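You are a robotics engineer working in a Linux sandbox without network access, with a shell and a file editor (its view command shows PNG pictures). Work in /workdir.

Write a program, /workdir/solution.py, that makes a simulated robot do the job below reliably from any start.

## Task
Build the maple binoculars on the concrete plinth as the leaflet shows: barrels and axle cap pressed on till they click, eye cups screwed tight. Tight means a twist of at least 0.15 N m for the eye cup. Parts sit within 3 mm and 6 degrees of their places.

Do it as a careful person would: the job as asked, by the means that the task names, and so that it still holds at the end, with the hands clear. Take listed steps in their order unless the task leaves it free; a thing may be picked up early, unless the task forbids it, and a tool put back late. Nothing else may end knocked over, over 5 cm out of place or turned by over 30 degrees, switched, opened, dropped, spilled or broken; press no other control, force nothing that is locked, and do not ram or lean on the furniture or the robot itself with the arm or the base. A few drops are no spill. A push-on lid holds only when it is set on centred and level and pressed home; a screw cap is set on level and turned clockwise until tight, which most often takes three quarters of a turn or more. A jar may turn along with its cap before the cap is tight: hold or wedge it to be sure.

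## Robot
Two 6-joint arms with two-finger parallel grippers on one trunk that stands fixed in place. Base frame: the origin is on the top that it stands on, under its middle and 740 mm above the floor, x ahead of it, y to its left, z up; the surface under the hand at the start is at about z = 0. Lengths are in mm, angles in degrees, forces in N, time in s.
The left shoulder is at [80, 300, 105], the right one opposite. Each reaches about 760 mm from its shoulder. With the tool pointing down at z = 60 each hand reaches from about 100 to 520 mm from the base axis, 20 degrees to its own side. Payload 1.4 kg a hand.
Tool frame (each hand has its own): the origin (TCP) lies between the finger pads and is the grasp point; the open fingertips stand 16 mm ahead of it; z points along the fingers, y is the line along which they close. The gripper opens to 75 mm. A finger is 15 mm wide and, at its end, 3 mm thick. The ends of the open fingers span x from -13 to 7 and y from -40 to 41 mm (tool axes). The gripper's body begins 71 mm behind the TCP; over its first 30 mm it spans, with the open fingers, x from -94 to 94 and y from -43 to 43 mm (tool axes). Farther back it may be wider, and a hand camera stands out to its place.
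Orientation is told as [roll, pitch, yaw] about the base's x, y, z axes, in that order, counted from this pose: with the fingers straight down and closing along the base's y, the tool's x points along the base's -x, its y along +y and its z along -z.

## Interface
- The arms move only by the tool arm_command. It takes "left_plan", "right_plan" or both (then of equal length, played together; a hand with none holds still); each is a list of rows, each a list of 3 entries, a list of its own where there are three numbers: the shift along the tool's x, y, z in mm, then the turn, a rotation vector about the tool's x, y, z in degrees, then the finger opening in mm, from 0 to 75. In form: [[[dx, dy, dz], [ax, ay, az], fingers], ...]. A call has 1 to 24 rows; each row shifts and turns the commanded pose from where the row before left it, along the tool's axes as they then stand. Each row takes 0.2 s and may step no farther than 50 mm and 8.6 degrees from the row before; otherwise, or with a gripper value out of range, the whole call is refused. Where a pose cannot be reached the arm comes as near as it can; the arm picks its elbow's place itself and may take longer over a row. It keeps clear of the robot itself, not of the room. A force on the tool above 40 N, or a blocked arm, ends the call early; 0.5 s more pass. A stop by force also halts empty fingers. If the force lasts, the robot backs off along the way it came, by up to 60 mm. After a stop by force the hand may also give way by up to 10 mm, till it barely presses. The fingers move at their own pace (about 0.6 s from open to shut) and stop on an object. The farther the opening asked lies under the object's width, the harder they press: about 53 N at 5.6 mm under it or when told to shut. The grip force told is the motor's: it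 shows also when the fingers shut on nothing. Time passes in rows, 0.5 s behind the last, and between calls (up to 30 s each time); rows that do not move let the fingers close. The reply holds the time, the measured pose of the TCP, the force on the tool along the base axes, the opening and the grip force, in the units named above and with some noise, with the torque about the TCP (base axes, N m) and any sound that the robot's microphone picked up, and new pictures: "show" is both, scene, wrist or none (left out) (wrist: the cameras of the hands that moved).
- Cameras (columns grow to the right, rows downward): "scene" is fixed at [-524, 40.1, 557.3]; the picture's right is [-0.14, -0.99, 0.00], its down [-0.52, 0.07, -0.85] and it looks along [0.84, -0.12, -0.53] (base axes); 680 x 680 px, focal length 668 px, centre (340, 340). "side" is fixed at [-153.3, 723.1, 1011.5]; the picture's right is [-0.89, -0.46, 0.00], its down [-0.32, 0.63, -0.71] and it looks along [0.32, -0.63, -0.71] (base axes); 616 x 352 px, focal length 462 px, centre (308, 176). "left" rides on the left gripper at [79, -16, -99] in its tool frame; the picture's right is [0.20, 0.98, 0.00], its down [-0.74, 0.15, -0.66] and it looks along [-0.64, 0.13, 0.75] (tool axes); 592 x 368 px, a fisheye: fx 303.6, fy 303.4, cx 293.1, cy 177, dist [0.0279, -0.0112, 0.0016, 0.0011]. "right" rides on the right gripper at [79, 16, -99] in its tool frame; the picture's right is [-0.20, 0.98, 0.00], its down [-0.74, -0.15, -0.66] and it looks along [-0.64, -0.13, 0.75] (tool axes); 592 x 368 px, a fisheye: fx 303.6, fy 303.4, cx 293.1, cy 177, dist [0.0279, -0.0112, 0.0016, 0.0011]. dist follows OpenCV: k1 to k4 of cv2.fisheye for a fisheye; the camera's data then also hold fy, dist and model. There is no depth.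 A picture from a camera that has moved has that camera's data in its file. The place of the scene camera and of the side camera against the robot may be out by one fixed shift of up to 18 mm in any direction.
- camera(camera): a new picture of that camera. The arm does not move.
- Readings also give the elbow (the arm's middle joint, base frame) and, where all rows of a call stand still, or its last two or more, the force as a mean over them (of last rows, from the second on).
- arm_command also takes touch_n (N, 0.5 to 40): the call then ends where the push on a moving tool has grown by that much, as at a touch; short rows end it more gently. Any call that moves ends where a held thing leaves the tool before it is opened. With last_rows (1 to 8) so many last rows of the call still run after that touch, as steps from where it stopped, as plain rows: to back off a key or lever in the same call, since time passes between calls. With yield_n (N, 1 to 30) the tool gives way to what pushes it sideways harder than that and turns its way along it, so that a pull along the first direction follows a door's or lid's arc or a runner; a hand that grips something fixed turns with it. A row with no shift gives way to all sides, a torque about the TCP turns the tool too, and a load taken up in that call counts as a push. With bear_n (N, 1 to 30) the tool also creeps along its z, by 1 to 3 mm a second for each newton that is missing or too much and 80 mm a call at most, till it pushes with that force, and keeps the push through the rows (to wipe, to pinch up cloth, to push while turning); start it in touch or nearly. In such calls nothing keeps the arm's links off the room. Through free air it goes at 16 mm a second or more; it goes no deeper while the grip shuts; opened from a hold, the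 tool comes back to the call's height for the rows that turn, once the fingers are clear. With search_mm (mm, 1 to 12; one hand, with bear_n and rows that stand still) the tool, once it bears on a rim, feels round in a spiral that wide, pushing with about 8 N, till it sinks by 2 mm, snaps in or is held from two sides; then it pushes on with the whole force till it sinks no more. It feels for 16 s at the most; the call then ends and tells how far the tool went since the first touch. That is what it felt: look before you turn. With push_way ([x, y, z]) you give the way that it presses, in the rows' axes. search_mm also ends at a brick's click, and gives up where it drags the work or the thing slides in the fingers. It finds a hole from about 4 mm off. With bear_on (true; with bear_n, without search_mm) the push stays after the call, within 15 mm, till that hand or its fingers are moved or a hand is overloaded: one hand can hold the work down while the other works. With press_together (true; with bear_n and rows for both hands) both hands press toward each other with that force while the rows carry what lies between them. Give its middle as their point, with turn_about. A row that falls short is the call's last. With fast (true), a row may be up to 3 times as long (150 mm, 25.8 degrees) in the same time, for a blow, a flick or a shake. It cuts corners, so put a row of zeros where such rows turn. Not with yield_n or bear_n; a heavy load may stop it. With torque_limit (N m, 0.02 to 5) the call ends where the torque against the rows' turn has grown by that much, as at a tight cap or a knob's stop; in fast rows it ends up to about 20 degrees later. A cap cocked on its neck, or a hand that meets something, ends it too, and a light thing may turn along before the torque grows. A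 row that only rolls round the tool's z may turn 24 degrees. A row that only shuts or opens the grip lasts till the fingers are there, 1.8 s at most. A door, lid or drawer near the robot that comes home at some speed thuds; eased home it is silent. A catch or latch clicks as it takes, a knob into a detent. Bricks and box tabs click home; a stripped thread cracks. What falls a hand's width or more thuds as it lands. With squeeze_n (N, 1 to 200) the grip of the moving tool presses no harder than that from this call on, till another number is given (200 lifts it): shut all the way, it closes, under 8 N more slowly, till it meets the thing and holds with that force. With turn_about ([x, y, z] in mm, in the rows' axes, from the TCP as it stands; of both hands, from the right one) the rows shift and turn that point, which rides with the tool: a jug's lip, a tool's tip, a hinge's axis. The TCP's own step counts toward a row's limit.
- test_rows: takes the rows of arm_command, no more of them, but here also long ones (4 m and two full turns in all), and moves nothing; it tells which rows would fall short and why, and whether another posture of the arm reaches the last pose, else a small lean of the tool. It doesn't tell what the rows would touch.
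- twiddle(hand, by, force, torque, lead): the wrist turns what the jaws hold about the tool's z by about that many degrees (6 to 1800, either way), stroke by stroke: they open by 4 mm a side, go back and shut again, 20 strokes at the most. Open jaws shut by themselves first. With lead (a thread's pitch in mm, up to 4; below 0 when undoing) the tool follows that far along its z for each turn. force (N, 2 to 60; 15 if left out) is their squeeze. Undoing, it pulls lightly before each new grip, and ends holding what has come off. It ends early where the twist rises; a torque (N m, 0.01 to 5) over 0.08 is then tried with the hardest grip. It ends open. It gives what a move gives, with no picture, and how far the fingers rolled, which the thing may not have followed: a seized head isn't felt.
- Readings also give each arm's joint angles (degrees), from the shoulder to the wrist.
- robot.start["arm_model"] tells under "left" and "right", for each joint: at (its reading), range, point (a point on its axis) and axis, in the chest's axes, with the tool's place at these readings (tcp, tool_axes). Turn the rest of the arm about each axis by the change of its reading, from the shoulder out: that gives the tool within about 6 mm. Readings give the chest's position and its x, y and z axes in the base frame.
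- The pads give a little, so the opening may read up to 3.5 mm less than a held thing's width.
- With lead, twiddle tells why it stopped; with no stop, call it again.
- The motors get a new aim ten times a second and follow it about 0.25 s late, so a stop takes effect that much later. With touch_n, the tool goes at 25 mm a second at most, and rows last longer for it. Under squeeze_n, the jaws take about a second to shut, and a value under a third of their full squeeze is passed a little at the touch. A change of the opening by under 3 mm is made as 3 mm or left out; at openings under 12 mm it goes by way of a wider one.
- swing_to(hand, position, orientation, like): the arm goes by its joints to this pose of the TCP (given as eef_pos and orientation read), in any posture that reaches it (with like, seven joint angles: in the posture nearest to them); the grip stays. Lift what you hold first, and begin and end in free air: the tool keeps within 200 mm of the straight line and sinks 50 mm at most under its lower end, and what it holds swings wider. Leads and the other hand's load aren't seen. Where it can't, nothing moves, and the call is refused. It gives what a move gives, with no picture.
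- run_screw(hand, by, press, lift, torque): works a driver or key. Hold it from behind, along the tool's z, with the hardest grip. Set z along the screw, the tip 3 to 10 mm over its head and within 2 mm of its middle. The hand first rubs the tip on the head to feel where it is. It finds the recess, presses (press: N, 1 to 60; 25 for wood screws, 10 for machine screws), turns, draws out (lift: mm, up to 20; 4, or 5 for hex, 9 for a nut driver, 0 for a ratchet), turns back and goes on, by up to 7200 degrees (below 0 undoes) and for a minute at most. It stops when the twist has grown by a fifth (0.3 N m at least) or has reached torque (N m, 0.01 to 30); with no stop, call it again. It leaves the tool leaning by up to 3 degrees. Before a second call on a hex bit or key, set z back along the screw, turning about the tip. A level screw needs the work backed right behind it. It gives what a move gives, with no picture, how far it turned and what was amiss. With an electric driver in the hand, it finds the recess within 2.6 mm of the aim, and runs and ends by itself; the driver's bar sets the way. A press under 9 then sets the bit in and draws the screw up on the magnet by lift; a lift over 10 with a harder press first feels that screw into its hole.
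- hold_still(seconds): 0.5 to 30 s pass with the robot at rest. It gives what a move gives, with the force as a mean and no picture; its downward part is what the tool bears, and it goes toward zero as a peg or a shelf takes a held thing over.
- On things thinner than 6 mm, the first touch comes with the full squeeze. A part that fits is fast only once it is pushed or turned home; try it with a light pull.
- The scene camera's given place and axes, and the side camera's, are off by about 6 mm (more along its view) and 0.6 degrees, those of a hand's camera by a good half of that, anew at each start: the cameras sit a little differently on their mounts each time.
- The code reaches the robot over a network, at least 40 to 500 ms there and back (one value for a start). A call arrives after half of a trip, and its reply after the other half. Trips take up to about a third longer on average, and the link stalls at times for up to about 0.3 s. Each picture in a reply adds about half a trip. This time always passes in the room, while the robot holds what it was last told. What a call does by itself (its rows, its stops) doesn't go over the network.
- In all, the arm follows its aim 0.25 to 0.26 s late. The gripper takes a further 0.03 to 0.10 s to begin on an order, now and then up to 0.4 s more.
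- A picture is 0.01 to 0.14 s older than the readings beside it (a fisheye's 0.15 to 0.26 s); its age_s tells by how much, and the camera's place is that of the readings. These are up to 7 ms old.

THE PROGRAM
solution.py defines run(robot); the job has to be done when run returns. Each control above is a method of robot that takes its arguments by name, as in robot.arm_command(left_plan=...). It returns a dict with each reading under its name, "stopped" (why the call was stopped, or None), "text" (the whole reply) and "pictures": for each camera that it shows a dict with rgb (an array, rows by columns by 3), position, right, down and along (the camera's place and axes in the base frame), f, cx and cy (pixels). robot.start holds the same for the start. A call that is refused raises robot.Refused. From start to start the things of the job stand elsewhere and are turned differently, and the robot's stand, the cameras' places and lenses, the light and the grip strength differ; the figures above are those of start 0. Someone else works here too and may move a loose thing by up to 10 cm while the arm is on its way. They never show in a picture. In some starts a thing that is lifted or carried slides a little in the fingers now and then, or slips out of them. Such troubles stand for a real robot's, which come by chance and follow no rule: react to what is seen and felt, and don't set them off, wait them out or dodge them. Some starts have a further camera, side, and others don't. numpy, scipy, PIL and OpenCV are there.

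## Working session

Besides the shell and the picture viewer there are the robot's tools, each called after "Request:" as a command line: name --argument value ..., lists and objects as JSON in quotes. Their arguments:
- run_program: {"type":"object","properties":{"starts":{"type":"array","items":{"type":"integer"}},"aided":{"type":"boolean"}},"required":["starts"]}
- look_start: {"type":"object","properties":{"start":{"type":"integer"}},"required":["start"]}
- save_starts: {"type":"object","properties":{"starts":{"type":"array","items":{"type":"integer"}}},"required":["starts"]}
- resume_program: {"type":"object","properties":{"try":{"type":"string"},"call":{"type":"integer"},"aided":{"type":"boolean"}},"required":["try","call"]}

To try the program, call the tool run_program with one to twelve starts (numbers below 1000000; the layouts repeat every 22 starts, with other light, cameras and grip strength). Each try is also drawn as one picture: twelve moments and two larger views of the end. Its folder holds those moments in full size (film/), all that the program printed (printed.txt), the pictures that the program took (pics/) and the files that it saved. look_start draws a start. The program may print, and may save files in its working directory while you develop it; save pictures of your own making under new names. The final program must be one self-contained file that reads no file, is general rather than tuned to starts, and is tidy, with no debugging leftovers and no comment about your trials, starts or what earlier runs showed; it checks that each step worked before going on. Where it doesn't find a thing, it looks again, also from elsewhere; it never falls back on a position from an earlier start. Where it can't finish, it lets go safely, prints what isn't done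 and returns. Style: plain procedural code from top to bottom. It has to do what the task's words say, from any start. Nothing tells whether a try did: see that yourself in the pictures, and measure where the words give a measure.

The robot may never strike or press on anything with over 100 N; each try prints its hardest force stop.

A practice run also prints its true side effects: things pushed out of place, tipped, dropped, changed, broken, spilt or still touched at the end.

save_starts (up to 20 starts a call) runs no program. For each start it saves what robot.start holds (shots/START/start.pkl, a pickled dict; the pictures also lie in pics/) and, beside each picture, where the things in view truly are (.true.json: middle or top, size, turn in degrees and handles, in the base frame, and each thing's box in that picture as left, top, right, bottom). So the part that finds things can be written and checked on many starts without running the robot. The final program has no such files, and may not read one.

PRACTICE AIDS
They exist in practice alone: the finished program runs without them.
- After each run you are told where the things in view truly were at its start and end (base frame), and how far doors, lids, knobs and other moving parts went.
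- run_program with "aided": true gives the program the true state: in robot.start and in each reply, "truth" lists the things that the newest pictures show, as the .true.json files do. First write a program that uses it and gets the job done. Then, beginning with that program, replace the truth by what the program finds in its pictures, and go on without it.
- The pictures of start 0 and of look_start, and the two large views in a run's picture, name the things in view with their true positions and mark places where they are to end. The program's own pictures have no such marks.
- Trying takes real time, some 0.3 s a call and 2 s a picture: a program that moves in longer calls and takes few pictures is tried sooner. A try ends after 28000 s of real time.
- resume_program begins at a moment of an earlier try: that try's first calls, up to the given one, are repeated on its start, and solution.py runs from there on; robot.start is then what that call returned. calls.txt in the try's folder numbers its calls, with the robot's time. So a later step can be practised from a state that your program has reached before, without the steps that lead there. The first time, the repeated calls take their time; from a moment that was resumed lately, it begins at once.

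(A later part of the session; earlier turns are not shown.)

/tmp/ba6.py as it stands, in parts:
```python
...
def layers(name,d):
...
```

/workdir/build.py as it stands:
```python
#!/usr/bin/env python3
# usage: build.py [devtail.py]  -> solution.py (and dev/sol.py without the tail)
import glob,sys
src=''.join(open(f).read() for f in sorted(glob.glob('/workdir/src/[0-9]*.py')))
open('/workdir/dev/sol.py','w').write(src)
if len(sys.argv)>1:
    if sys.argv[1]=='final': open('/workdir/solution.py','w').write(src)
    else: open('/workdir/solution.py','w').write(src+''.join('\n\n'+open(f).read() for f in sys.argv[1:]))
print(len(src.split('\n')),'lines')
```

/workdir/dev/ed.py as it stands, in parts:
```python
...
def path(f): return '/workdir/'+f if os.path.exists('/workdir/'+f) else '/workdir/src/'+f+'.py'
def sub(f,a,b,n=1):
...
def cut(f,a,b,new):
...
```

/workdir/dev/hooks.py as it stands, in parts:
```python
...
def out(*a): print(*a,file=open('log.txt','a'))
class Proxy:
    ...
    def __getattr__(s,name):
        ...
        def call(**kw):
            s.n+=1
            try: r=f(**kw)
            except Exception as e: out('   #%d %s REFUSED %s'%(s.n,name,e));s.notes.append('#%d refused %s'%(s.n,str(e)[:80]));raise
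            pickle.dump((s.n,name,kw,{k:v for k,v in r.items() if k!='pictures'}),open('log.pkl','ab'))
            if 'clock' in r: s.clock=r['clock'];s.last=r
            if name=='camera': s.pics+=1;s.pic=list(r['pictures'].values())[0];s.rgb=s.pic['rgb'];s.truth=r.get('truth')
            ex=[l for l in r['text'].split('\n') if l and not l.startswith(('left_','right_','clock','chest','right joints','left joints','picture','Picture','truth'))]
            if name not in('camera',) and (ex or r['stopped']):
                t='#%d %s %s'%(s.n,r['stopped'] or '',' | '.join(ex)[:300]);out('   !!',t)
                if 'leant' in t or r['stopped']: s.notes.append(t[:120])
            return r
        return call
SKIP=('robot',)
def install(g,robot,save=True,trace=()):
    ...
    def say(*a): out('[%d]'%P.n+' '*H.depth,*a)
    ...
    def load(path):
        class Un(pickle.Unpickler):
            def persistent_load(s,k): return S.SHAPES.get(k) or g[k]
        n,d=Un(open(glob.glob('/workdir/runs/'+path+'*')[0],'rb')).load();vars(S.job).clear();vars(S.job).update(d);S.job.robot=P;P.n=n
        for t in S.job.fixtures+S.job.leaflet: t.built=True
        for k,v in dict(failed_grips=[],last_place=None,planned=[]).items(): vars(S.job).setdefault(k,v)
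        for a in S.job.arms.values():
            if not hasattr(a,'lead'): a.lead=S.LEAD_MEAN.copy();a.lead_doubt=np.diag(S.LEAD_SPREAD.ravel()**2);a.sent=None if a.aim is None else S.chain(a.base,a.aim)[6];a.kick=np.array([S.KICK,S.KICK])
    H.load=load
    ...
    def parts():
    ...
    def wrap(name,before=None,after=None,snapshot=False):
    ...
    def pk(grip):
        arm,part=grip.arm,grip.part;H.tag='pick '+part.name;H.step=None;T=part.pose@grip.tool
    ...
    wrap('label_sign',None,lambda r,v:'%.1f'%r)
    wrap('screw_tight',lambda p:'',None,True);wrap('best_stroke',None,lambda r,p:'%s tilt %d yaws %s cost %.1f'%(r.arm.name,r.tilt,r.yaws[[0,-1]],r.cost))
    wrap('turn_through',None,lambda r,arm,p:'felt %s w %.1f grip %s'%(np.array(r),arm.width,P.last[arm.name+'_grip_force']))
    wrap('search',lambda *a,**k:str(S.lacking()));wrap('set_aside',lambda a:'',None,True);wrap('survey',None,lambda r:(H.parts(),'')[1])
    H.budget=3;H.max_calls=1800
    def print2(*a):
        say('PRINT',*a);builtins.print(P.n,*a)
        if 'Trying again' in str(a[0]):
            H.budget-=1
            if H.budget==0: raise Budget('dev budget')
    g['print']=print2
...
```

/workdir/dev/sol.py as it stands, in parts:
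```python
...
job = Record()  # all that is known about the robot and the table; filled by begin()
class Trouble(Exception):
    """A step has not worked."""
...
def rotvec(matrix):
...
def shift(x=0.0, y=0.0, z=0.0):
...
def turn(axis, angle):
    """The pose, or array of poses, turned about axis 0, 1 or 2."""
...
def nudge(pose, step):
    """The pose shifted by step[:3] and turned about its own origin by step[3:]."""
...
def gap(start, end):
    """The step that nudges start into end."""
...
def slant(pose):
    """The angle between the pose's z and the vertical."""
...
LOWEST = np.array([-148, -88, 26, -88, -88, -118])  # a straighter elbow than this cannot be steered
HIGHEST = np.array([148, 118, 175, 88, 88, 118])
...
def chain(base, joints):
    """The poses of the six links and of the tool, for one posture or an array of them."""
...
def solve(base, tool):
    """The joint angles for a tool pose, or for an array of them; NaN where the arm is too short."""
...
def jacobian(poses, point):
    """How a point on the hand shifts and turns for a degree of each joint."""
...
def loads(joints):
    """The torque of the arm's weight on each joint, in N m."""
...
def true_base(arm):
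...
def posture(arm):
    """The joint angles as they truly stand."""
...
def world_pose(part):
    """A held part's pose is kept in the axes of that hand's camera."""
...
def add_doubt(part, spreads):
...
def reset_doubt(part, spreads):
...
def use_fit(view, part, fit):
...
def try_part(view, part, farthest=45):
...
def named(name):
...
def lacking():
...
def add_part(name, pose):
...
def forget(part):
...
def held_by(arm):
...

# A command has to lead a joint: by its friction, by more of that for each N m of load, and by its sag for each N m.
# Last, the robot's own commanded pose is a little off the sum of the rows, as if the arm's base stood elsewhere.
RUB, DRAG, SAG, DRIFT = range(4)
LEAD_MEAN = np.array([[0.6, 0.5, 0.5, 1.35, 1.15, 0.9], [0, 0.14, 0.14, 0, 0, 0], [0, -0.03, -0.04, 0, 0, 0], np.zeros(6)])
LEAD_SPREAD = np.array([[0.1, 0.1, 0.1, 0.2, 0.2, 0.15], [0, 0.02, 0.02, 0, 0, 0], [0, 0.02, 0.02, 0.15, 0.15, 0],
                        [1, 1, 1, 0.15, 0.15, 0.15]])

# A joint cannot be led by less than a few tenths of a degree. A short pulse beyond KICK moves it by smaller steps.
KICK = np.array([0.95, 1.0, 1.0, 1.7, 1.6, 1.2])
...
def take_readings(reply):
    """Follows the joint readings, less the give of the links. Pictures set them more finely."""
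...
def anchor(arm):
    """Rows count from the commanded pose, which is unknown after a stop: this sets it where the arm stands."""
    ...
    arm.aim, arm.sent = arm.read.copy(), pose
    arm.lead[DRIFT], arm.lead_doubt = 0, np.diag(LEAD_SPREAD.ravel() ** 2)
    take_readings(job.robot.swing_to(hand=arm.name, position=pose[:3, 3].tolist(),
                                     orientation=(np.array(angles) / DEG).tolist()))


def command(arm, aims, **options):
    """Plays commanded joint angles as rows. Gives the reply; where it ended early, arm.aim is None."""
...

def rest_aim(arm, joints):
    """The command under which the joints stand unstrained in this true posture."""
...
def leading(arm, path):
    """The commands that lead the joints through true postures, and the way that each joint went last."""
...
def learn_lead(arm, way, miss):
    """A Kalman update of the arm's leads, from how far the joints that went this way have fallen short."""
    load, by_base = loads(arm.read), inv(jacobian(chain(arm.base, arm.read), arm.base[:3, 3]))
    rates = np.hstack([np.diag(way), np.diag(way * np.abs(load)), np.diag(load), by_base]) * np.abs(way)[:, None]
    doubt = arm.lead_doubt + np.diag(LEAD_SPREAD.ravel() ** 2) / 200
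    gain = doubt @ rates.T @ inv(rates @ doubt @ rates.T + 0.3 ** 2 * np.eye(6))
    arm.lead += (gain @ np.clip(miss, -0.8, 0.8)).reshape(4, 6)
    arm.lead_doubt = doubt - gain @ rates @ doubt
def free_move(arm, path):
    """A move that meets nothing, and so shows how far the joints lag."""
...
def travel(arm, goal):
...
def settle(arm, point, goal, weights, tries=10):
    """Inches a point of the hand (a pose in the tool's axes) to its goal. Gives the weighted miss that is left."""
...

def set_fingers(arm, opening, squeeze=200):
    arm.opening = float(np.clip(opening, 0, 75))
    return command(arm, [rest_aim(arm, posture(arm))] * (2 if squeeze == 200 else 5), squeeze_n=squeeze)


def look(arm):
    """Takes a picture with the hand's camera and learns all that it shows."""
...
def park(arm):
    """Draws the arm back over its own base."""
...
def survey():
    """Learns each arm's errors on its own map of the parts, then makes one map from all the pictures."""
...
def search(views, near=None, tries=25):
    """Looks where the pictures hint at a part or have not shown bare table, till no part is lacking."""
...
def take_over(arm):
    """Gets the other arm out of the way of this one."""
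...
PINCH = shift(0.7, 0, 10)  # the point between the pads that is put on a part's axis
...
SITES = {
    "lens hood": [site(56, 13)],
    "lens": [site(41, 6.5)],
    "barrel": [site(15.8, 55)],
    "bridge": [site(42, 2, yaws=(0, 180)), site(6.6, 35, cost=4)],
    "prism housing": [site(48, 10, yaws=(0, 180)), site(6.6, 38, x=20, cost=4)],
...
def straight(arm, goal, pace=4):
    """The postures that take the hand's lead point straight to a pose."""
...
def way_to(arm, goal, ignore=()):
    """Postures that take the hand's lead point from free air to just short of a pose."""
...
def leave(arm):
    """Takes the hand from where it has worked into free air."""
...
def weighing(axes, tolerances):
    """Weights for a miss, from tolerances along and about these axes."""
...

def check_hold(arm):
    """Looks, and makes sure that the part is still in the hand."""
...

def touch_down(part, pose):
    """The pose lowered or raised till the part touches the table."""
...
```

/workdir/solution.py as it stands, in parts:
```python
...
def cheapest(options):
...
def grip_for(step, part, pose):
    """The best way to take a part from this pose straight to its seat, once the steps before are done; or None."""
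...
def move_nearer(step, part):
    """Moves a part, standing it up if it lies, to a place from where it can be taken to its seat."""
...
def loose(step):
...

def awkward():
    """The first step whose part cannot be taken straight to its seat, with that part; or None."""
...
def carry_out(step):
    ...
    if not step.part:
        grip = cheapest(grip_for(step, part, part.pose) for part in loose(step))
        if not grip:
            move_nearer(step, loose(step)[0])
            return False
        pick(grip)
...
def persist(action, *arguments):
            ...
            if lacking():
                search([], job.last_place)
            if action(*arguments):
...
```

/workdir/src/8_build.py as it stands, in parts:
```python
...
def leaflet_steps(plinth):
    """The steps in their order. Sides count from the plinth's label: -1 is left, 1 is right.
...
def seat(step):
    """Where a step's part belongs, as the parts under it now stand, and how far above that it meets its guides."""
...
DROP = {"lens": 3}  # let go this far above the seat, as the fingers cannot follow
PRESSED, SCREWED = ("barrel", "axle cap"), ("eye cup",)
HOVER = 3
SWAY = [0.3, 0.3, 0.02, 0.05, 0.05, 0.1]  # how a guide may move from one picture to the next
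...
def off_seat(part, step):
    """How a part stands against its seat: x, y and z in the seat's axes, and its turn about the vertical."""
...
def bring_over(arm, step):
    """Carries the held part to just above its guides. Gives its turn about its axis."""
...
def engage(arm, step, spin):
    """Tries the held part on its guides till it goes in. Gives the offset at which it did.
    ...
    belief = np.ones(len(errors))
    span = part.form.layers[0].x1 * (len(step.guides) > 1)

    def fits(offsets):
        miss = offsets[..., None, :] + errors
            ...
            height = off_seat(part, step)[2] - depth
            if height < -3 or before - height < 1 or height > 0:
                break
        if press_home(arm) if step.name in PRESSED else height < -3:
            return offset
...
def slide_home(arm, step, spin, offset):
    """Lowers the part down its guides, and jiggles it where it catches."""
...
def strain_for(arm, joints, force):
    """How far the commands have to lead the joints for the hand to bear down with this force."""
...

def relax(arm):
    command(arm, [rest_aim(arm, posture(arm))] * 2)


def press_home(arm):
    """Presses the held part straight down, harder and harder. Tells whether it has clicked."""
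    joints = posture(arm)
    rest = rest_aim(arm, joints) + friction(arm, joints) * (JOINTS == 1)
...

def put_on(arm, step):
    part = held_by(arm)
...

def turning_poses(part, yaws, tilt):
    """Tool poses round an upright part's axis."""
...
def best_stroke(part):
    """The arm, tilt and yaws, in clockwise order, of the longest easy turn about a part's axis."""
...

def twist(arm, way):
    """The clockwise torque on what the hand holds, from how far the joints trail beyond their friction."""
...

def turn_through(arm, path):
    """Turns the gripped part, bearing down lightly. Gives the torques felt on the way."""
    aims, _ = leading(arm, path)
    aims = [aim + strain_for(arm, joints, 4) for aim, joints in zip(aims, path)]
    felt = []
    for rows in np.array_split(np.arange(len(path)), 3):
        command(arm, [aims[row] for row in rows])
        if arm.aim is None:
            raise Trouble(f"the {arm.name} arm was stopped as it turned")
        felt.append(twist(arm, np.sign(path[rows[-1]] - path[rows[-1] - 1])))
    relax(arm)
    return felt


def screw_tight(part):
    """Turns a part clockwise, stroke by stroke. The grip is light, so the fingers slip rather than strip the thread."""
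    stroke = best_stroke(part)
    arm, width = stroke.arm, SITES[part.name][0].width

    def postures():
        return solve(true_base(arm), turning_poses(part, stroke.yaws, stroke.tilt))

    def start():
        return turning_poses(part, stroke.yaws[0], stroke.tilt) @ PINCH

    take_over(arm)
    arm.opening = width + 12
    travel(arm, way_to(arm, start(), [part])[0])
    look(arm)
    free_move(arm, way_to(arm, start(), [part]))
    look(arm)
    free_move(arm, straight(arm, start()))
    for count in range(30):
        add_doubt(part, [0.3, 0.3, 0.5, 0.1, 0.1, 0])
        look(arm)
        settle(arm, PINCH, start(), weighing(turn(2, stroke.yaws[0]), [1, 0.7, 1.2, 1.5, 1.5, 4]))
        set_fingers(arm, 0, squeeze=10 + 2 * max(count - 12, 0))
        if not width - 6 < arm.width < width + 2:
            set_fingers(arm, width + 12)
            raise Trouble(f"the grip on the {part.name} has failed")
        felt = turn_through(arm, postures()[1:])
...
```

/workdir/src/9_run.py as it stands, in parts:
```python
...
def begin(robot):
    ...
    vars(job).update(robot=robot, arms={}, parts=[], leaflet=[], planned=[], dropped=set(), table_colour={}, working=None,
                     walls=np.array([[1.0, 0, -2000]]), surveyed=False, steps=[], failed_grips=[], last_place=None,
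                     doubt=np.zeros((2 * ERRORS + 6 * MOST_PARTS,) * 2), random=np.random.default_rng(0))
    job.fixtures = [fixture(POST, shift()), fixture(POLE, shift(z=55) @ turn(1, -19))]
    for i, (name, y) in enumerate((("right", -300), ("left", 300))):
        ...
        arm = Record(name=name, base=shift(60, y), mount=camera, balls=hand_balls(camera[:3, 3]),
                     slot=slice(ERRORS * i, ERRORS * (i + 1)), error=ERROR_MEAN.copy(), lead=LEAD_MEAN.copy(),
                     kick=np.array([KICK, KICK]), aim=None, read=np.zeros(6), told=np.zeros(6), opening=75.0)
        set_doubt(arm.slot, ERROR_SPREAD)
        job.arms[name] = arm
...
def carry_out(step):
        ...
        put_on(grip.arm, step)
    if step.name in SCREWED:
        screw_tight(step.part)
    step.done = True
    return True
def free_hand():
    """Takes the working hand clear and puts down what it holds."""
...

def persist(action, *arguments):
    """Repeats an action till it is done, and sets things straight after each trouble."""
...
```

```bash
cd /workdir; for r in 028_start1 028_start21 028_start9 030_start1; do echo == $r; grep -B1 "PLACED" runs/$r/log.txt | cut -c1-200 | grep -v '^--'; done; grep -n -B6 -A12 "slipped" runs/028_start9/log.txt | cut -c1-220; cat dev/t1.py; sed -n 120,200p dev/hooks.py
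```

```text
== 028_start1
[114]   look r 18  pli0:86 hoo3:82
[114] carry_out -> PLACED lens hood [ 0.44 -0.66  0.08  0.  ] slant 0.3
[143]   look r 18  pli0:99 hoo3:93 hoo13:81
[143] carry_out -> PLACED lens hood [-0.26  0.56 -0.16  0.  ] slant 0.4
[168]   look r 18  pli0:93 hoo3:74 len7:97 hoo13:75
[168] carry_out -> PLACED lens [-0.81  0.29  0.49  0.  ] slant 0.2
[204]   look r 18  pli0:100 hoo3:80 len7:97 len11:96 hoo13:69
[204] carry_out -> PLACED lens [-0.28 -0.38  0.57  0.  ] slant 0.3
[245]   look r 18  pli0:92 bar5:84 len11:97 hoo13:71
[245] carry_out -> PLACED barrel [-0.19 -0.03  0.16  0.  ] slant 0.8
[286]   look r 18  pli0:100 bar2:87 bar5:90
[286] carry_out -> PLACED barrel [-0.36 -0.49  0.43  0.  ] slant 0.3
[320]   look r 18  pli0:100 bar2:93 bar5:98 bri10:94
[320] carry_out -> PLACED bridge [-0.57  0.3   0.97  0.43] slant 0.5
[346]   look r 18  pli0:100 bar2:68 bar5:74 hou6:87 bri10:94
[346] carry_out -> PLACED prism housing [-0.84 -0.43 -0.84 -1.17] slant 0.8
[383]   look r 18  hou4:96 hou6:84 bri10:94
[383] carry_out -> PLACED prism housing [-0.57 -0.26 -0.69  0.23] slant 0.5
[422]   look r 18  yok1:93 bar2:100 hou4:82 hou6:82 bri10:77
[422] carry_out -> PLACED yoke [-0.48  0.22 -0.16 -0.21] slant 0.6
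== 028_start21
[112]   look r 18  pli0:84 hoo2:70
[112] carry_out -> PLACED lens hood [-0.39 -0.65 -0.08  0.  ] slant 0.5
[146]   look r 18  pli0:96 hoo2:91 hoo4:79
[146] carry_out -> PLACED lens hood [-0.48  0.16 -0.16  0.  ] slant 0.4
[184]   look r 18  pli0:86 hoo2:71 hoo4:70 len14:97
[184] carry_out -> PLACED lens [-0.63  0.6   0.54  0.  ] slant 0.3
[229]   look r 18  pli0:99 hoo4:76 len12:96
[229] carry_out -> PLACED lens [-0.12  0.46  0.71  0.  ] slant 0.2
[264]   look r 18  pli0:90 hoo2:91 hoo4:71 bar10:76 len12:97
[264] carry_out -> PLACED barrel [0.17 0.17 0.3  0.  ] slant 0.8
[305]   look r 18  pli0:97 bar10:86 bar17:80
[305] carry_out -> PLACED barrel [-0.75 -1.25  0.21  0.  ] slant 0.1
[344]   look r 18  pli0:100 bri1:93 bar10:89 bar17:83
[344] carry_out -> PLACED bridge [-0.8   0.57  0.8   0.04] slant 0.5
[372]   look r 18  pli0:100 bri1:89 hou3:85 bar10:73 bar17:85
[372] carry_out -> PLACED prism housing [-0.41 -0.32 -0.5  -0.58] slant 0.8
[401]   look r 18  pli0:100 bri1:86 hou9:88 bar17:97
[401] carry_out -> PLACED prism housing [ 0.5  -0.4  -0.42  0.24] slant 0.7
[428]   look r 18  pli0:100 bri1:91 hou3:86 yok5:84 hou9:86 bar17:90
[428] carry_out -> PLACED yoke [-0.49 -0.23  0.01  0.41] slant 0.5
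== 028_start9
[111]   look l 18  pli0:81 hoo10:76
[111] carry_out -> PLACED lens hood [-0.55 -0.7  -0.17  0.  ] slant 0.4
[177]   look l 18  pli0:99 hoo13:78
[177] carry_out -> PLACED lens hood [-0.32 -0.04 -0.3   0.  ] slant 0.2
[207]   look l 18  pli0:87 len5:96 hoo10:69 hoo13:66
[207] carry_out -> PLACED lens [ 0.27 -0.04  0.23  0.  ] slant 0.1
[236]   look r 18  pli0:98 len5:97 hoo10:75 hoo13:63 len14:97
[236] carry_out -> PLACED lens [-0.05 -0.36  1.16  0.  ] slant 0.2
[287]   look r 18  pli0:100 hoo13:69 len14:100 bar2:73
[287] carry_out -> PLACED barrel [-0.39  0.4   0.17  0.  ] slant 0.1
[326]   look r 18  pli0:92 bar4:77 bar2:89
[326] carry_out -> PLACED barrel [-0.19  0.38  0.48  0.  ] slant 0.2
[376]   look r 18  pli0:100 bar4:89 bri11:94 bar2:86
[376] carry_out -> PLACED bridge [ 0.14 -0.34  0.46  0.01] slant 0.1
[412]   look r 18  pli0:100 hou1:93 bri11:96 bar2:91
[412] carry_out -> PLACED prism housing [ 1.14 -0.23 -0.7   0.24] slant 0.3
== 030_start1
[506]   look r 18  pli0:98 yok1:78 hou4:75 hou6:83 bri10:83 rin17:59
[506] carry_out -> PLACED focus ring [-0.98  0.9  -0.91  0.  ] slant 0.8
[534]   look r 18  yok1:76 hou4:75 hou6:92 bri10:79 rin15:98 rin17:71
[534] carry_out -> PLACED dioptre ring [-0.42  0.75 -0.49  0.  ] slant 0.2
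[564]   look r 18  yok1:95 bar2:89 hou4:86 hou6:90 bri10:94 cap12:87 rin15:88 rin17:61
[564] carry_out -> PLACED axle cap [0.4  0.04 0.64 0.  ] slant 0.1
[592]   look r 18  pli0:99 yok1:81 bar2:87 hou4:75 hou6:82 eye8:96 bri10:90 cap12:79 rin15:90 rin17:75
[592] carry_out -> PLACED long eyepiece [-0.46 -0.2  -0.09  0.  ] slant 0.2
[618]   look r 18  yok1:81 hou4:83 hou6:84 eye8:100 cap12:91 rin15:77 eye16:96 rin17:53
[618] carry_out -> PLACED short eyepiece [-0.53  0.24 -0.18  0.  ] slant 0.3
178-[247]   settle 5 steps [ 0.05 -0.99 -4.14  0.53  0.11 -0.27] -> [ 0.13 -0.01 -0.38  0.08  0.12  0.07] 0.4
179-[249]   look r 18  bar2:91
180-[250]  pick -> width 14.9 in hand off plan [-0.06  1.27  0.07 -0.02 -0.11 -0.02]
181-[250]  put_on barrel
182-   !! #251 stopped in row 17 (right hand): the held thing left the tool; the commanded pose is now the measured one stopped in row 17 (right hand): the held thing left the tool; the commanded pose is now the measured
183-[251] PRINT Trying again: the right arm was stopped on its way.
184:[253] PRINT Trying again: the barrel has slipped out.
185-[254] search ['barrel']
186-[256]  look r 18  
187-[256] carry_out === 4 barrel cpu 18 real 495
188-[256]  pick right barrel2 at [ 359. -401.] slant 0 w 16 cost 2.6 tilt 17 q [-19.   4. 113.  47.  -1.  -4.] -> [299. -66.  48.] slant 0 q [45.  7. 99. 58.  2.  7.]
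189-[258]   look r 18  
190-[260]   look r 18  bar2:78
191-[262]   settle 1 steps [-0.27 -0.82 -0.75  0.09  0.02 -0.19] -> [ 0.24  0.65 -0.78  0.09  0.02  0.09] 1.0
192-[264]   look r 18  bar2:81
193-[265]  pick -> width 14.9 in hand off plan [ 0.86  0.98  0.85  0.21  1.52 -0.2 ]
194-[265]  put_on barrel
195-[268]   look r 18 HELD 83% step [ 0.25  0.2  -0.52 -0.1   0.24  0.05] pli0:99 len5:85 hoo10:54 hoo13:65 len14:100 bar2:83
196-[270]   look r 18 HELD 77% step [ 0.24  0.16 -0.19  0.02  0.4   0.01] pli0:98 hoo10:63 hoo13:69 len14:98 bar2:78
_run=run
def run(robot):
    import sys,time;sys.path.insert(0,'/workdir/dev');import hooks
    H=hooks.install(globals(),robot)
    try: _run(H.P)
    except hooks.Budget as e: print(e)
    except Exception: hooks.out(hooks.traceback.format_exc());print(hooks.traceback.format_exc()[-160:])
    H.snap('end');H.finish()
    f_settle=g['settle']
    def settle(arm,point,goal,weights,*a,**k):
        n=P.n;m0=S.gap(S.tool_pose(arm)@point,goal);r=f_settle(arm,point,goal,weights,*a,**k)
        say('settle %d steps'%(P.n-n),m0,'->',S.gap(S.tool_pose(arm)@point,goal),'%.1f'%r);return r
    g['settle']=settle
    f_inch=g['inch']
    def inch(arm,change,*a,**k):
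        q=arm.read.copy();kk=arm.kick.copy();r=f_inch(arm,change,*a,**k)
        pickle.dump((P.n,H.tag,q,kk,change,arm.read-q,arm.lead.copy()),open('inch.pkl','ab'));return r
    g['inch']=inch
    f_amend=g['amend']
    def amend(arm,now,goal,weights):
        q=arm.read.copy();f_amend(arm,now,goal,weights)
        if H.verbose>1: say('  amend',S.gap(now,goal),'%.1f'%S.norm(weights@S.gap(now,goal)),'dq',arm.read-q)
    g['amend']=amend;H.step=None
    def finish():
        builtins.print('calls',P.n,'looks',H.looks,'real %.0f cpu %.0f'%(time.time()-t0,time.process_time()),P.notes[:8])
    H.finish=finish
    return H
```

```bash
cd /workdir; cp -r src /tmp/src_bak3; cat dev/ed.py; cat > /tmp/e1.py <<'E'
import sys;sys.path.insert(0,'/workdir/dev')
from ed import *
cut('5_move','# A command has to lead a joint: by its','# A joint cannot be led','''# A command has to lead a joint: by its friction, by more of that for each N m of load, and by its sag for each N m.
RUB, DRAG, SAG = range(3)
LEAD_MEAN = np.array([[0.6, 0.5, 0.5, 1.25, 1.15, 0.9], [0, 0.14, 0.14, 0, 0, 0], [0, -0.04, -0.04, -0.15, 0, 0]])
LEAD_SPREAD = np.array([[0.1, 0.1, 0.1, 0.2, 0.2, 0.15], [0, 0.02, 0.02, 0, 0, 0], [0, 0.02, 0.02, 0.15, 0.15, 0]])

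''')
sub('5_move','''    arm.lead[DRIFT], arm.lead_doubt = 0, np.diag(LEAD_SPREAD.ravel() ** 2)
''','')
cut('5_move','def command(arm','def rest_aim','''def command(arm, aims, opening=None, **options):
    """Plays commanded joint angles as rows, the last with a new opening. Where it ends early, arm.aim is None.

    The rows are rounded as the robot rounds them, so that their sum stays its commanded pose.
    """
    if arm.aim is None:
        anchor(arm)
    aims, rows = list(np.clip(aims, LOWEST + 0.2, HIGHEST - 0.2)), []
    for start, end in zip([arm.aim] + aims, aims):
        step = gap(arm.sent, chain(arm.base, end)[6])
        count = int(max(norm(step[:3]) / 44, norm(step[3:]) / 8)) + 1
        for pose in chain(arm.base, np.linspace(start, end, count + 1)[1:])[:, 6]:
            step = inv(arm.sent) @ pose
            rows.append([step[:3, 3].round(1).tolist(), rotvec(step).round(2).tolist(), arm.opening])
            arm.sent = arm.sent @ nudge(np.eye(4), np.ravel(rows[-1][:2]))
    if opening is not None:
        arm.opening = float(np.clip(opening, 0, 75))
        rows.append([[0, 0, 0], [0, 0, 0], arm.opening])
    for first in range(0, len(rows), 24):
        arm.aim = None
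        reply = job.robot.arm_command(**{arm.name + "_plan": rows[first:first + 24]}, **options)
        if reply["stopped"] or any("out of reach" in key for key in reply):
            break
        arm.aim = aims[-1]
    return take_readings(reply)


''')
sub('5_move','Plays commanded joint angles as rows, the last with a new opening. Where','Plays commanded joint angles as rows, then sets a new opening. Where')
sub('5_move','''    load, by_base = loads(arm.read), inv(jacobian(chain(arm.base, arm.read), arm.base[:3, 3]))
    rates = np.hstack([np.diag(way), np.diag(way * np.abs(load)), np.diag(load), by_base]) * np.abs(way)[:, None]
''','''    load = loads(arm.read)
    rates = np.hstack([np.diag(way), np.diag(way * np.abs(load)), np.diag(np.abs(way) * load)])
''')
sub('5_move','.reshape(4, 6)','.reshape(3, 6)')
sub('5_move','''def set_fingers(arm, opening, squeeze=200):
    arm.opening = float(np.clip(opening, 0, 75))
    return command(arm, [rest_aim(arm, posture(arm))] * (2 if squeeze == 200 else 5), squeeze_n=squeeze)
''','''def relax(arm):
    command(arm, [rest_aim(arm, posture(arm))] * 2)


def set_fingers(arm, opening):
    command(arm, [rest_aim(arm, posture(arm))], opening)
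''')
sub('8_build','''def relax(arm):
    command(arm, [rest_aim(arm, posture(arm))] * 2)


''','')
sub('9_run','''lead=LEAD_MEAN.copy(),
                     kick=np.array([KICK, KICK]), aim''','''lead=LEAD_MEAN.copy(),
                     lead_doubt=np.diag(LEAD_SPREAD.ravel() ** 2), kick=np.array([KICK, KICK]),
                     aim''')
# hold
cut('7_hand','def check_hold','def touch_down','''def feel_hold(arm):
    """Makes sure that the part is still in the hand."""
    part = held_by(arm)
    if arm.width < part.width - 3:
        job.dropped.add(part.name)
        job.last_place = world_pose(part)[:3, 3]
        forget(part)
        raise Trouble(f"the {part.name} has slipped out")


def check_hold(arm):
    feel_hold(arm)
    look(arm)


def let_go(arm, pose, spreads):
    """Opens the hand. The part is expected to come to rest at this pose."""
    feel_hold(arm)
    part = held_by(arm)
    part.pose, part.holder = pose, None
    reset_doubt(part, spreads)
    set_fingers(arm, part.width + 12)


''')
sub('8_build','''PRESSED, SCREWED = ("barrel", "axle cap"), ("eye cup",)
''','''THREAD = {"eye cup": 3.7}  # rests this far above the seat till it is screwed down
PRESSED = ("barrel", "axle cap")
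''')
sub('8_build','''    span = part.form.layers[0].x1 * (len(step.guides) > 1)
''','''    span = part.form.layers[0].x1 * (len(step.guides) > 1)
    entered = -2 if step.name in THREAD else -3
''')
sub('8_build','if height < -3 or before','if height < entered or before')
sub('8_build','in PRESSED else height < -3:','in PRESSED else height < entered:')
cut('8_build','def put_on(','def turning_poses','''SETTLING = [0.7, 0.7, 1, 0.7, 0.7, 1.5]  # how a part may come to rest on its guides


def resting(step):
    return shift(z=THREAD.get(step.name, 0)) @ seat(step)[0]


def find_on_guides(arm, step, part):
    """Looks at what height a part has come to rest on its guides. Gives the share of its edges that are seen."""
    part.built = True
    view = look(arm)
    part.built = False
    if part.number in view.seen and view.seen[part.number].share > 0.7:
        return view.seen[part.number].share

    def fit_at(height):
        part.pose = shift(z=height) @ resting(step)
        reset_doubt(part, np.multiply(SETTLING, 1.5))
        return try_part(view, part) or Record(share=0)

    fit = fit_at(max(np.arange(0, seat(step)[1] + 3, 3), key=lambda height: fit_at(height).share - 0.2 * (height > 0)))
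    if fit.share > 0.5:
        use_fit(view, part, fit)
    return fit.share


def count_as_built(step, part):
    if off_seat(part, step)[2] > THREAD.get(step.name, 0) + 2.5 or slant(part.pose) > 5:
        raise Trouble(f"the {part.name} has stuck above its seat")
    part.built, step.part = True, part


def put_on(arm, step):
    part = held_by(arm)
    spin = bring_over(arm, step)
    offset = engage(arm, step, spin)
    if step.name not in PRESSED and step.name not in THREAD:
        slide_home(arm, step, spin, offset)
    let_go(arm, resting(step), SETTLING)
    leave(arm)
    find_on_guides(arm, step, part)
    count_as_built(step, part)


# ---------------------------------------------------------------- screwing

STROKE_STEP = 5  # degrees for a row
TIGHT = 0.5  # N m as read, of which up to 0.2 is the joints' friction


''')
s=open('/workdir/src/8_build.py').read()
s=s[:s.index('def twist(arm')]+'''def turn_through(arm, path):
    """Turns the gripped part, bearing down lightly, and row by row once it resists. Tells whether it is tight."""
    aims = [aim + strain_for(arm, joints, 4) for aim, joints in zip(leading(arm, path)[0], path)]
    command(arm, aims, torque_limit=0.15)
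    twists = [0, 0]
    for aim in aims[norm(path - posture(arm), axis=1).argmin() + 1:] if arm.aim is None else []:
        twists.append(command(arm, [aim, aim])[arm.name + "_wrist_torque"][2])
        if arm.aim is None:
            set_fingers(arm, 45)
            raise Trouble(f"the {arm.name} arm was stopped as it turned")
        if twists[-1] > TIGHT or min(twists[-3:]) > 0.7 * TIGHT:
            return True
    return False


def screw_tight(step):
    """Turns a step's part clockwise, stroke by stroke, till it is tight on its seat."""
    part = step.part
    stroke = best_stroke(part)
    arm, width = stroke.arm, SITES[part.name][0].width

    def postures():
        return solve(true_base(arm), turning_poses(part, stroke.yaws, stroke.tilt))

    def start():
        return turning_poses(part, stroke.yaws[0], stroke.tilt) @ PINCH

    take_over(arm)
    arm.opening = width + 12
    travel(arm, way_to(arm, start(), [part])[0])
    look(arm)
    free_move(arm, way_to(arm, start(), [part]))
    look(arm)
    free_move(arm, straight(arm, start()))
    for _ in range(60):
        add_doubt(part, [0.3, 0.3, 0.4, 0.1, 0.1, 0])
        look(arm)
        settle(arm, PINCH, start(), weighing(turn(2, stroke.yaws[0]), [1, 0.7, 1.2, 1.5, 1.5, 4]))
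        set_fingers(arm, 0)
        gripped = width - 6 < arm.width < width + 2
        tight = gripped and turn_through(arm, postures()[1:])
        set_fingers(arm, width + 12)
        if not gripped:
            raise Trouble(f"the grip on the {part.name} has failed")
        if tight:
            break
        free_move(arm, postures()[norm(postures() - posture(arm), axis=1).argmin()::-1])
    leave(arm)
    look(arm)
    if not tight or off_seat(part, step)[2] > 2:
        raise Trouble(f"the {part.name} is not tight on its seat")
'''
open('/workdir/src/8_build.py','w').write(s)
sub('9_run','''    if step.name in SCREWED:
        screw_tight(step.part)
''','''    if step.name in THREAD:
        screw_tight(step)
''')
s=open('/workdir/src/9_run.py').read()
s=s[:s.index('def persist(')]+'''def find_lost():
    """Looks for a part that has got away: on its guides if it was lost over them, and on the table."""
    step = next(step for step in job.steps if not step.part)
    near = job.last_place
    if step.name in lacking() and near is not None and norm(near[:2] - seat(step)[0][:2, 3]) < 20:
        part = add_part(step.name, resting(step))
        reset_doubt(part, SETTLING)
        if find_on_guides(job.working, step, part) < 0.65:
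            forget(part)
        elif step.name not in PRESSED:
            count_as_built(step, part)
    search([], near)


def persist(action, *arguments):
    """Repeats an action till it is done, and sets things straight after each trouble."""
    troubles, upset = 0, False
    for _ in range(30):
        try:
            if upset:
                free_hand()
            upset = False
            if lacking():
                find_lost()
            if action(*arguments):
                return
        except job.mishaps as trouble:
            print(f"Trying again: {trouble}.")
            troubles, upset = troubles + 1, True
            if troubles == 7:
                break
    raise Trouble("too many tries have failed")


def finish():
    """Puts down what is held, takes the hands clear, and tells how far the job has got."""
    for _ in range(3):
        try:
            free_hand()
            for arm in job.arms.values():
                park(arm)
            break
        except job.mishaps as trouble:
            print(f"The hands are not clear yet: {trouble}.")
    undone = [step.name for step in job.steps if not step.done] if job.steps else ["all steps"]
    print("Not done: " + ", ".join(undone) + "." if undone else "The binoculars are built.")


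def run(robot):
    begin(robot)
    try:
        survey()
        job.steps = leaflet_steps(named("plinth")[0])
        persist(prepare)
        for step in job.steps:
            persist(carry_out, step)
    except job.mishaps as trouble:
        print(f"Stopping: {trouble}.")
    finish()
'''
s=s.replace("failed_grips=[], last_place=None,\n","failed_grips=[], last_place=None,\n                     mishaps=(Trouble, robot.Refused, ValueError, IndexError),\n")
open('/workdir/src/9_run.py','w').write(s)
E
python3 /tmp/e1.py && grep -n "SCREWED\|DRIFT\|squeeze" src/*
```

```text
import os
def path(f): return '/workdir/'+f if os.path.exists('/workdir/'+f) else '/workdir/src/'+f+'.py'
def sub(f,a,b,n=1):
    f=path(f);s=open(f).read();assert a in s,(f,a);open(f,'w').write(s.replace(a,b) if n==0 else s.replace(a,b,n))
def cut(f,a,b,new):
    f=path(f);s=open(f).read();i=s.index(a);j=s.index(b,i+1) if b else len(s);open(f,'w').write(s[:i]+new+s[j:])
```

```bash
cd /workdir; cat > /tmp/e2.py <<'E'
import sys;sys.path.insert(0,'/workdir/dev')
from ed import *
sub('9_run','''        grip = cheapest(grip_for(step, part, part.pose) for part in loose(step))
        if not grip:
            move_nearer(step, loose(step)[0])
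''','''        parts = [part for part in loose(step) if over_seat(step, part.pose[:3, 3])] or loose(step)
        grip = cheapest(grip_for(step, part, part.pose) for part in parts)
        if not grip:
            move_nearer(step, parts[0])
''')
sub('9_run','''def awkward():''','''def over_seat(step, point):
    return point is not None and norm(point[:2] - seat(step)[0][:2, 3]) < 20


def awkward():''')
sub('9_run','''    near = job.last_place
    if step.name in lacking() and near is not None and norm(near[:2] - seat(step)[0][:2, 3]) < 20:
''','''    if step.name in lacking() and over_seat(step, job.last_place):
''')
sub('9_run','search([], near)','search([], job.last_place)')
sub('dev/hooks.py',"""lambda r,arm,p:'felt %s w %.1f grip %s'%(np.array(r),arm.width,P.last[arm.name+'_grip_force']))""","""lambda r,arm,p:'%s Tz %s w %.1f grip %s z %.2f'%(r,[x for n,x in H.tz if n>=P.n-H.since(arm)],arm.width,P.last[arm.name+'_grip_force'],[S.off_seat(s.part,s)[2] for s in S.job.steps if s.part][-1]))
    H.tz=[];f_cmd=g['command'];H.t0=0
    def command(arm,aims,*a,**k):
        if 'torque_limit' in k: H.tz=[]
        r=f_cmd(arm,aims,*a,**k);H.tz.append((P.n,r[arm.name+'_wrist_torque'][2]));return r
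    g['command']=command;H.since=lambda arm:999
    wrap('find_on_guides',None,lambda r,arm,step,part:'%.2f %s'%(r,S.off_seat(part,step)));wrap('finish',lambda:'')""")
sub('dev/hooks.py',"H.budget=3;H.max_calls=1800","H.budget=10;H.max_calls=2000")
sub('dev/hooks.py',"""        say('PRINT',*a);builtins.print(P.n,*a)
""","""        say('PRINT',*a);builtins.print(P.n,*a)
        if isinstance(sys.exc_info()[1],(ValueError,IndexError)): out(traceback.format_exc())
""")
sub('dev/hooks.py',"if 'leant' in t or r['stopped']: s.notes.append(t[:120])","if ('leant' in t or r['stopped']) and 'torque grew' not in t: s.notes.append(t[:70])")
sub('dev/hooks.py',"P.notes[:8]","P.notes[:4]")
sub('dev/hooks.py',"            if not hasattr(a,'lead'):","            if hasattr(a,'lead') and len(a.lead)==4: a.aim=None;del a.lead\n            if not hasattr(a,'lead'):")
sub('dev/hooks.py',"planned=[]).items()","planned=[]).items()")
sub('dev/hooks.py',"S.job.robot=P;P.n=n","S.job.robot=P;P.n=n;S.job.mishaps=(S.Trouble,P.Refused,ValueError,IndexError)")
sub('dev/hooks.py',"SKIP=('robot',)","SKIP=('robot','mishaps')")
E
python3 /tmp/e2.py; cat dev/t4.py; cat dev/resume.txt; echo 030_start1/st/0639_screw > dev/resume.txt; ./build.py dev/t4.py; python3 -c "
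import ast;ast.parse(open('/workdir/solution.py').read())"; python3 -m pyflakes solution.py 2>&1 | head
```

```text
def run(robot):
    import sys,time,json,glob;sys.path.insert(0,'/workdir/dev');import hooks
    H=hooks.install(globals(),robot);H.resume()
    try:
        for step in job.steps:
            if not step.done: persist(carry_out,step)
        if 'finish' in globals(): finish()
    except hooks.Budget as e: print(e)
    except Exception: hooks.out(hooks.traceback.format_exc());print(hooks.traceback.format_exc()[-160:])
    H.snap('end');H.finish()
028_start1/st/0422_carry_out 028_start21/st/0428_carry_out
2321 lines
python3.13: No module named pyflakes
```

Request:
resume_program --try "030_start1" --call 639

```text
start 1: the program ran to its end; ended at 1851 s after 232 calls; force stops 0; side effects: none; picture: runs/032_start1/film.png
truly, at the start (base frame, mm): concrete plinth middle [375.0, -214.0, 16.0], turned -47.0 degrees; axle bridge middle [146.0, -5.0, 37.0], turned -45.0 degrees; eyepiece yoke middle [267.0, -102.0, 6.0], turned 16.0 degrees; lens hood middle [182.0, -181.0, 17.0], turned 85.0 degrees; objective lens middle [239.0, -315.0, 8.0], turned -160.0 degrees; prism housing middle [196.0, 150.0, 39.0], turned 116.0 degrees; lens hood middle [356.0, -362.0, 17.0], turned -100.0 degrees; objective lens middle [656.0, -438.0, 8.0], turned 179.0 degrees; prism housing middle [432.0, -437.0, 39.0], turned -148.0 degrees; long eyepiece middle [180.0, 43.0, 13.0], turned -77.0 degrees; short eyepiece middle [620.0, -323.0, 7.0], turned 87.0 degrees; dioptre ring middle [477.0, -199.0, 6.0], turned 118.0 degrees; focus ring middle [69.0, -152.0, 7.0], turned 12.0 degrees; maple barrel middle [271.0, 74.0, 24.0], turned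 138.0 degrees; eye cup middle [329.0, 0.0, 9.0], turned -151.0 degrees; maple barrel middle [508.0, -294.0, 24.0], turned -128.0 degrees
truly, at the end (base frame, mm): concrete plinth middle [375.0, -214.0, 16.0], turned -47.0 degrees; axle bridge middle [376.0, -213.0, 137.0], turned 133.0 degrees; eyepiece yoke middle [376.0, -213.0, 147.0], turned -46.0 degrees; lens hood middle [411.0, -252.0, 39.0], turned 97.0 degrees; prism housing middle [407.0, -247.0, 149.0], turned -52.0 degrees; lens hood middle [341.0, -175.0, 39.0], turned -69.0 degrees; prism housing middle [345.0, -180.0, 149.0], turned 129.0 degrees; long eyepiece middle [354.0, -190.0, 166.0], turned 133.0 degrees; short eyepiece middle [398.0, -236.0, 172.0], turned 77.0 degrees; dioptre ring middle [398.0, -236.0, 159.0], turned -168.0 degrees; focus ring middle [376.0, -213.0, 159.0], turned 85.0 degrees; maple barrel middle [411.0, -252.0, 86.0], turned 51.0 degrees; eye cup middle [354.0, -190.0, 188.0], turned 12.0 degrees; maple barrel middle [341.0, -175.0, 86.0], turned -82.0 degrees; eye cup middle [398.0, -237.0, 188.0], turned -34.0 degrees; axle cap middle [376.0, -213.0, 174.0], turned 16.0 degrees
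871 The binoculars are built.
calls 871 looks 45 real 1096 cpu 8 []
```

```bash
cd /workdir; grep -v "look r\|settle 0" runs/032_start1/log.txt | cut -c1-170
```

```text
resumed 030_start1/st/0639_screw 0.0
[639] carry_out === 15 eye cup cpu 0 real 0
[639]  screw_tight 
[639]   best_stroke -> right tilt 30 yaws [425 335] cost 14.9
[648]   turn_through -> False Tz [0.14] w 27.5 grip 51.8 z 3.78
[652]   settle 1 steps [-0.45  0.92  0.78 -0.3   0.1   0.23] -> [ 0.12 -0.46  0.01 -0.76  0.08  0.06] 0.8
[654]   turn_through -> False Tz [0.1] w 27.2 grip 51.9 z 3.67
[659]   settle 2 steps [-0.48  0.72 -0.12 -0.09  0.2   0.21] -> [-0.11 -0.17 -0.6  -0.79 -0.07  0.45] 0.8
[661]   turn_through -> False Tz [0.08] w 27.2 grip 52.8 z 3.40
[667]   settle 3 steps [-0.82  0.25  0.07 -0.37 -0.02  0.14] -> [-0.7  -0.15  0.02 -0.99 -0.12 -0.08] 1.1
[669]   turn_through -> False Tz [0.13] w 27.2 grip 51.8 z 3.02
[673]   settle 1 steps [-0.5   1.01  0.85 -0.18  0.2   0.01] -> [ 0.07  0.24 -0.33 -0.48  0.32 -0.08] 0.5
[675]   turn_through -> False Tz [0.12] w 27.5 grip 51.8 z 2.71
[680]   settle 2 steps [-0.46  0.95  0.87 -0.18  0.27  0.17] -> [ 0.1  -0.2   0.18 -0.59  0.21  0.13] 0.5
[682]   turn_through -> False Tz [0.12] w 27.2 grip 51.8 z 2.48
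[687]   settle 2 steps [-1.77  0.88 -0.32 -0.02  0.2   0.11] -> [-0.24  0.38 -0.15 -0.06  0.26 -1.3 ] 0.7
[689]   turn_through -> False Tz [0.12] w 27.5 grip 51.8 z 2.27
[693]   settle 1 steps [-0.19  0.81  0.93 -0.04  0.2  -0.05] -> [ 0.02  0.06  0.29 -0.27  0.35 -0.4 ] 0.4
[695]   turn_through -> False Tz [0.1] w 27.5 grip 51.7 z 2.06
[699]   settle 1 steps [-0.68  0.64  1.58  0.02  0.2   0.29] -> [-0.06 -0.35  0.98 -0.35  0.07  0.44] 0.9
[701]   turn_through -> False Tz [0.08] w 27.5 grip 51.9 z 1.87
[707]   settle 3 steps [-0.54 -1.   -0.02 -0.22  0.02 -0.02] -> [-0.61 -0.48 -0.4  -0.1  -0.11  0.64] 0.9
[709]   turn_through -> False Tz [0.12] w 27.2 grip 52.1 z 1.63
[713]   settle 1 steps [-0.85  0.54  0.33 -0.05  0.2  -0.02] -> [-0.27  0.02  0.27 -0.28 -0.14  0.56] 0.5
[715]   turn_through -> False Tz [0.12] w 27.5 grip 52.4 z 1.44
[720]   turn_through -> False Tz [0.1] w 27.5 grip 52.1 z 1.16
[725]   turn_through -> False Tz [0.11] w 27.5 grip 52.0 z 0.90
[730]   settle 2 steps [-1.22  0.49  1.03  0.02 -0.03  0.19] -> [-0.01  0.1  -0.63 -0.22 -0.1   0.82] 0.6
   !! #732 stopped in row 14 (right hand): the torque grew by the amount asked; the commanded pose is now the measured one stopped in row 14 (right hand): the torque grew
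[737]   turn_through -> True Tz [-0.13, 0.33, 0.39, 0.46, 0.5] w 27.5 grip 51.9 z 0.54
[740] carry_out -> PLACED eye cup [-0.05 -1.7   0.23  0.  ] slant 0.4
[740] carry_out === 16 eye cup cpu 3 real 548
[740]  pick right eye cup14 at [ 572. -186.] slant 0 w 31 cost 5.1 tilt 25 q [13. 48. 62. 46. -1. -2.] -> [ 400. -242.  180.] slant 0 q [10.  6. 81. 68.  1.  4.]
[746]   settle 1 steps [ 0.37  1.47  0.34  0.06 -0.33 -0.08] -> [ 0.51  0.87  0.33 -0.14 -0.38 -0.04] 0.9
[749]  pick -> width 27.5 in hand off plan [-0.5  -0.09 -0.24 -0.24  0.07  0.18]
[749]  put_on eye cup
[754]   engage eye cup
[757]     settle 2 steps [ 0.43 -0.65 -1.87  0.12 -0.46 -0.04] -> [-0.05 -0.01 -0.68  0.05 -0.67  0.58] 0.8
[760]     settle 2 steps [ 0.07 -1.09 -0.28 -0.09 -0.74  0.37] -> [ 0.01 -0.18 -0.32  0.66 -0.66 -1.35] 0.7
[762]     settle 1 steps [-0.09  0.44 -0.26  0.77 -0.66 -1.3 ] -> [-0.03  0.01 -0.26  0.57 -0.68 -0.86] 0.4
[763]    line_up -> PECK want [ 0.07 -0.  ] got [ 0.03 -0.06] yaw 0.00 0.00
[764]    dip -> al/ac [ 1.86 -1.24] over-top -3.9 over-seat 4.9 tilt [1.35 0.83] yaw 0.0 F [2.2, 0.8, 3.4] w 27.2 
[764]   engage -> al/ac [ 1.86 -1.24] over-top -3.9 over-seat 4.9 tilt [1.35 0.83] yaw 0.0 F [2.2, 0.8, 3.4] w 27.2
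[767]   find_on_guides -> 0.92 [-0.21 -0.41  3.62  0.  ]
[767]  screw_tight 
[767]   best_stroke -> right tilt 30 yaws [415 325] cost 14.9
[775]   turn_through -> False Tz [0.11] w 27.5 grip 51.8 z 4.04
[779]   settle 1 steps [-0.67 -0.32  0.74  0.04 -0.14 -0.09] -> [-0.28 -0.27  0.16 -0.01 -0.18  0.26] 0.4
[781]   turn_through -> False Tz [0.13] w 27.2 grip 52.3 z 3.86
[785]   settle 1 steps [-0.4   0.48  0.98  0.03 -0.27  0.3 ] -> [-0.37  0.18  0.9  -0.05 -0.26  0.24] 1.0
[787]   turn_through -> False Tz [0.16] w 27.2 grip 52.1 z 3.61
[792]   turn_through -> False Tz [0.12] w 27.5 grip 52.0 z 3.34
[796]   settle 1 steps [-0.01  0.21  1.23  0.04 -0.23  0.03] -> [ 0.18  0.5  -0.55  0.18  0.29 -0.41] 0.8
[798]   turn_through -> False Tz [0.12] w 27.5 grip 51.7 z 3.15
[802]   settle 1 steps [ 0.78 -0.1   0.1   0.13  0.    0.03] -> [ 0.2   0.02  0.01  0.22  0.22 -0.25] 0.3
[804]   turn_through -> False Tz [0.1] w 27.2 grip 52.1 z 2.83
[808]   settle 1 steps [-0.68  0.9   0.44  0.1  -0.16  0.08] -> [-0.04 -0.72  0.16 -0.51 -0.49  0.56] 1.0
[810]   turn_through -> False Tz [0.11] w 27.2 grip 51.9 z 2.43
[814]   settle 1 steps [-2.04  0.13  0.84  0.24  0.15  0.21] -> [ 0.02 -0.13  0.58  0.14 -0.18  0.17] 0.5
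[816]   turn_through -> False Tz [0.12] w 27.5 grip 52.2 z 2.16
[820]   settle 1 steps [-1.09  1.22  1.31  0.03 -0.08  0.15] -> [-0.22 -0.31  0.49 -0.45 -0.12 -0.03] 0.6
[822]   turn_through -> False Tz [0.11] w 27.5 grip 52.4 z 1.91
[826]   settle 1 steps [-0.55  0.57  0.61  0.15 -0.14  0.15] -> [ 0.03  0.13 -0.7  -0.05 -0.05  0.37] 0.6
[828]   turn_through -> False Tz [0.12] w 27.2 grip 51.3 z 1.65
[835]   settle 4 steps [-0.6   0.58  1.09  0.04 -0.05 -0.02] -> [-0.11 -0.74  0.11 -0.64 -0.11  0.13] 0.9
[837]   turn_through -> False Tz [0.14] w 27.2 grip 51.6 z 1.34
[841]   settle 1 steps [-0.48  0.38  0.9   0.09 -0.27  0.21] -> [ 0.16  0.3  -0.94  0.01 -0.02  0.37] 0.9
[843]   turn_through -> False Tz [0.09] w 27.5 grip 52.1 z 1.09
[848]   turn_through -> False Tz [0.09] w 27.5 grip 51.9 z 0.74
[853]   settle 2 steps [-1.21  1.13 -0.52  0.07  0.04 -0.01] -> [ 0.02 -0.5  -0.46 -0.03  0.13 -1.37] 0.8
[855]   turn_through -> False Tz [0.1] w 27.2 grip 51.9 z 0.34
[859]   settle 1 steps [-0.19  1.04  0.75 -0.08 -0.19  0.22] -> [-0.11  0.5   0.63 -0.25 -0.2   0.16] 0.9
   !! #861 stopped in row 11 (right hand): the torque grew by the amount asked; the commanded pose is now the measured one stopped in row 11 (right hand): the torque grew
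[866]   turn_through -> True Tz [-0.15, 0.27, 0.36, 0.38, 0.41] w 27.5 grip 52.0 z -0.01
[869] carry_out -> PLACED eye cup [ 0.03 -0.19 -0.16  0.  ] slant 0.3
[869] finish 
[871]  PRINT The binoculars are built.
```

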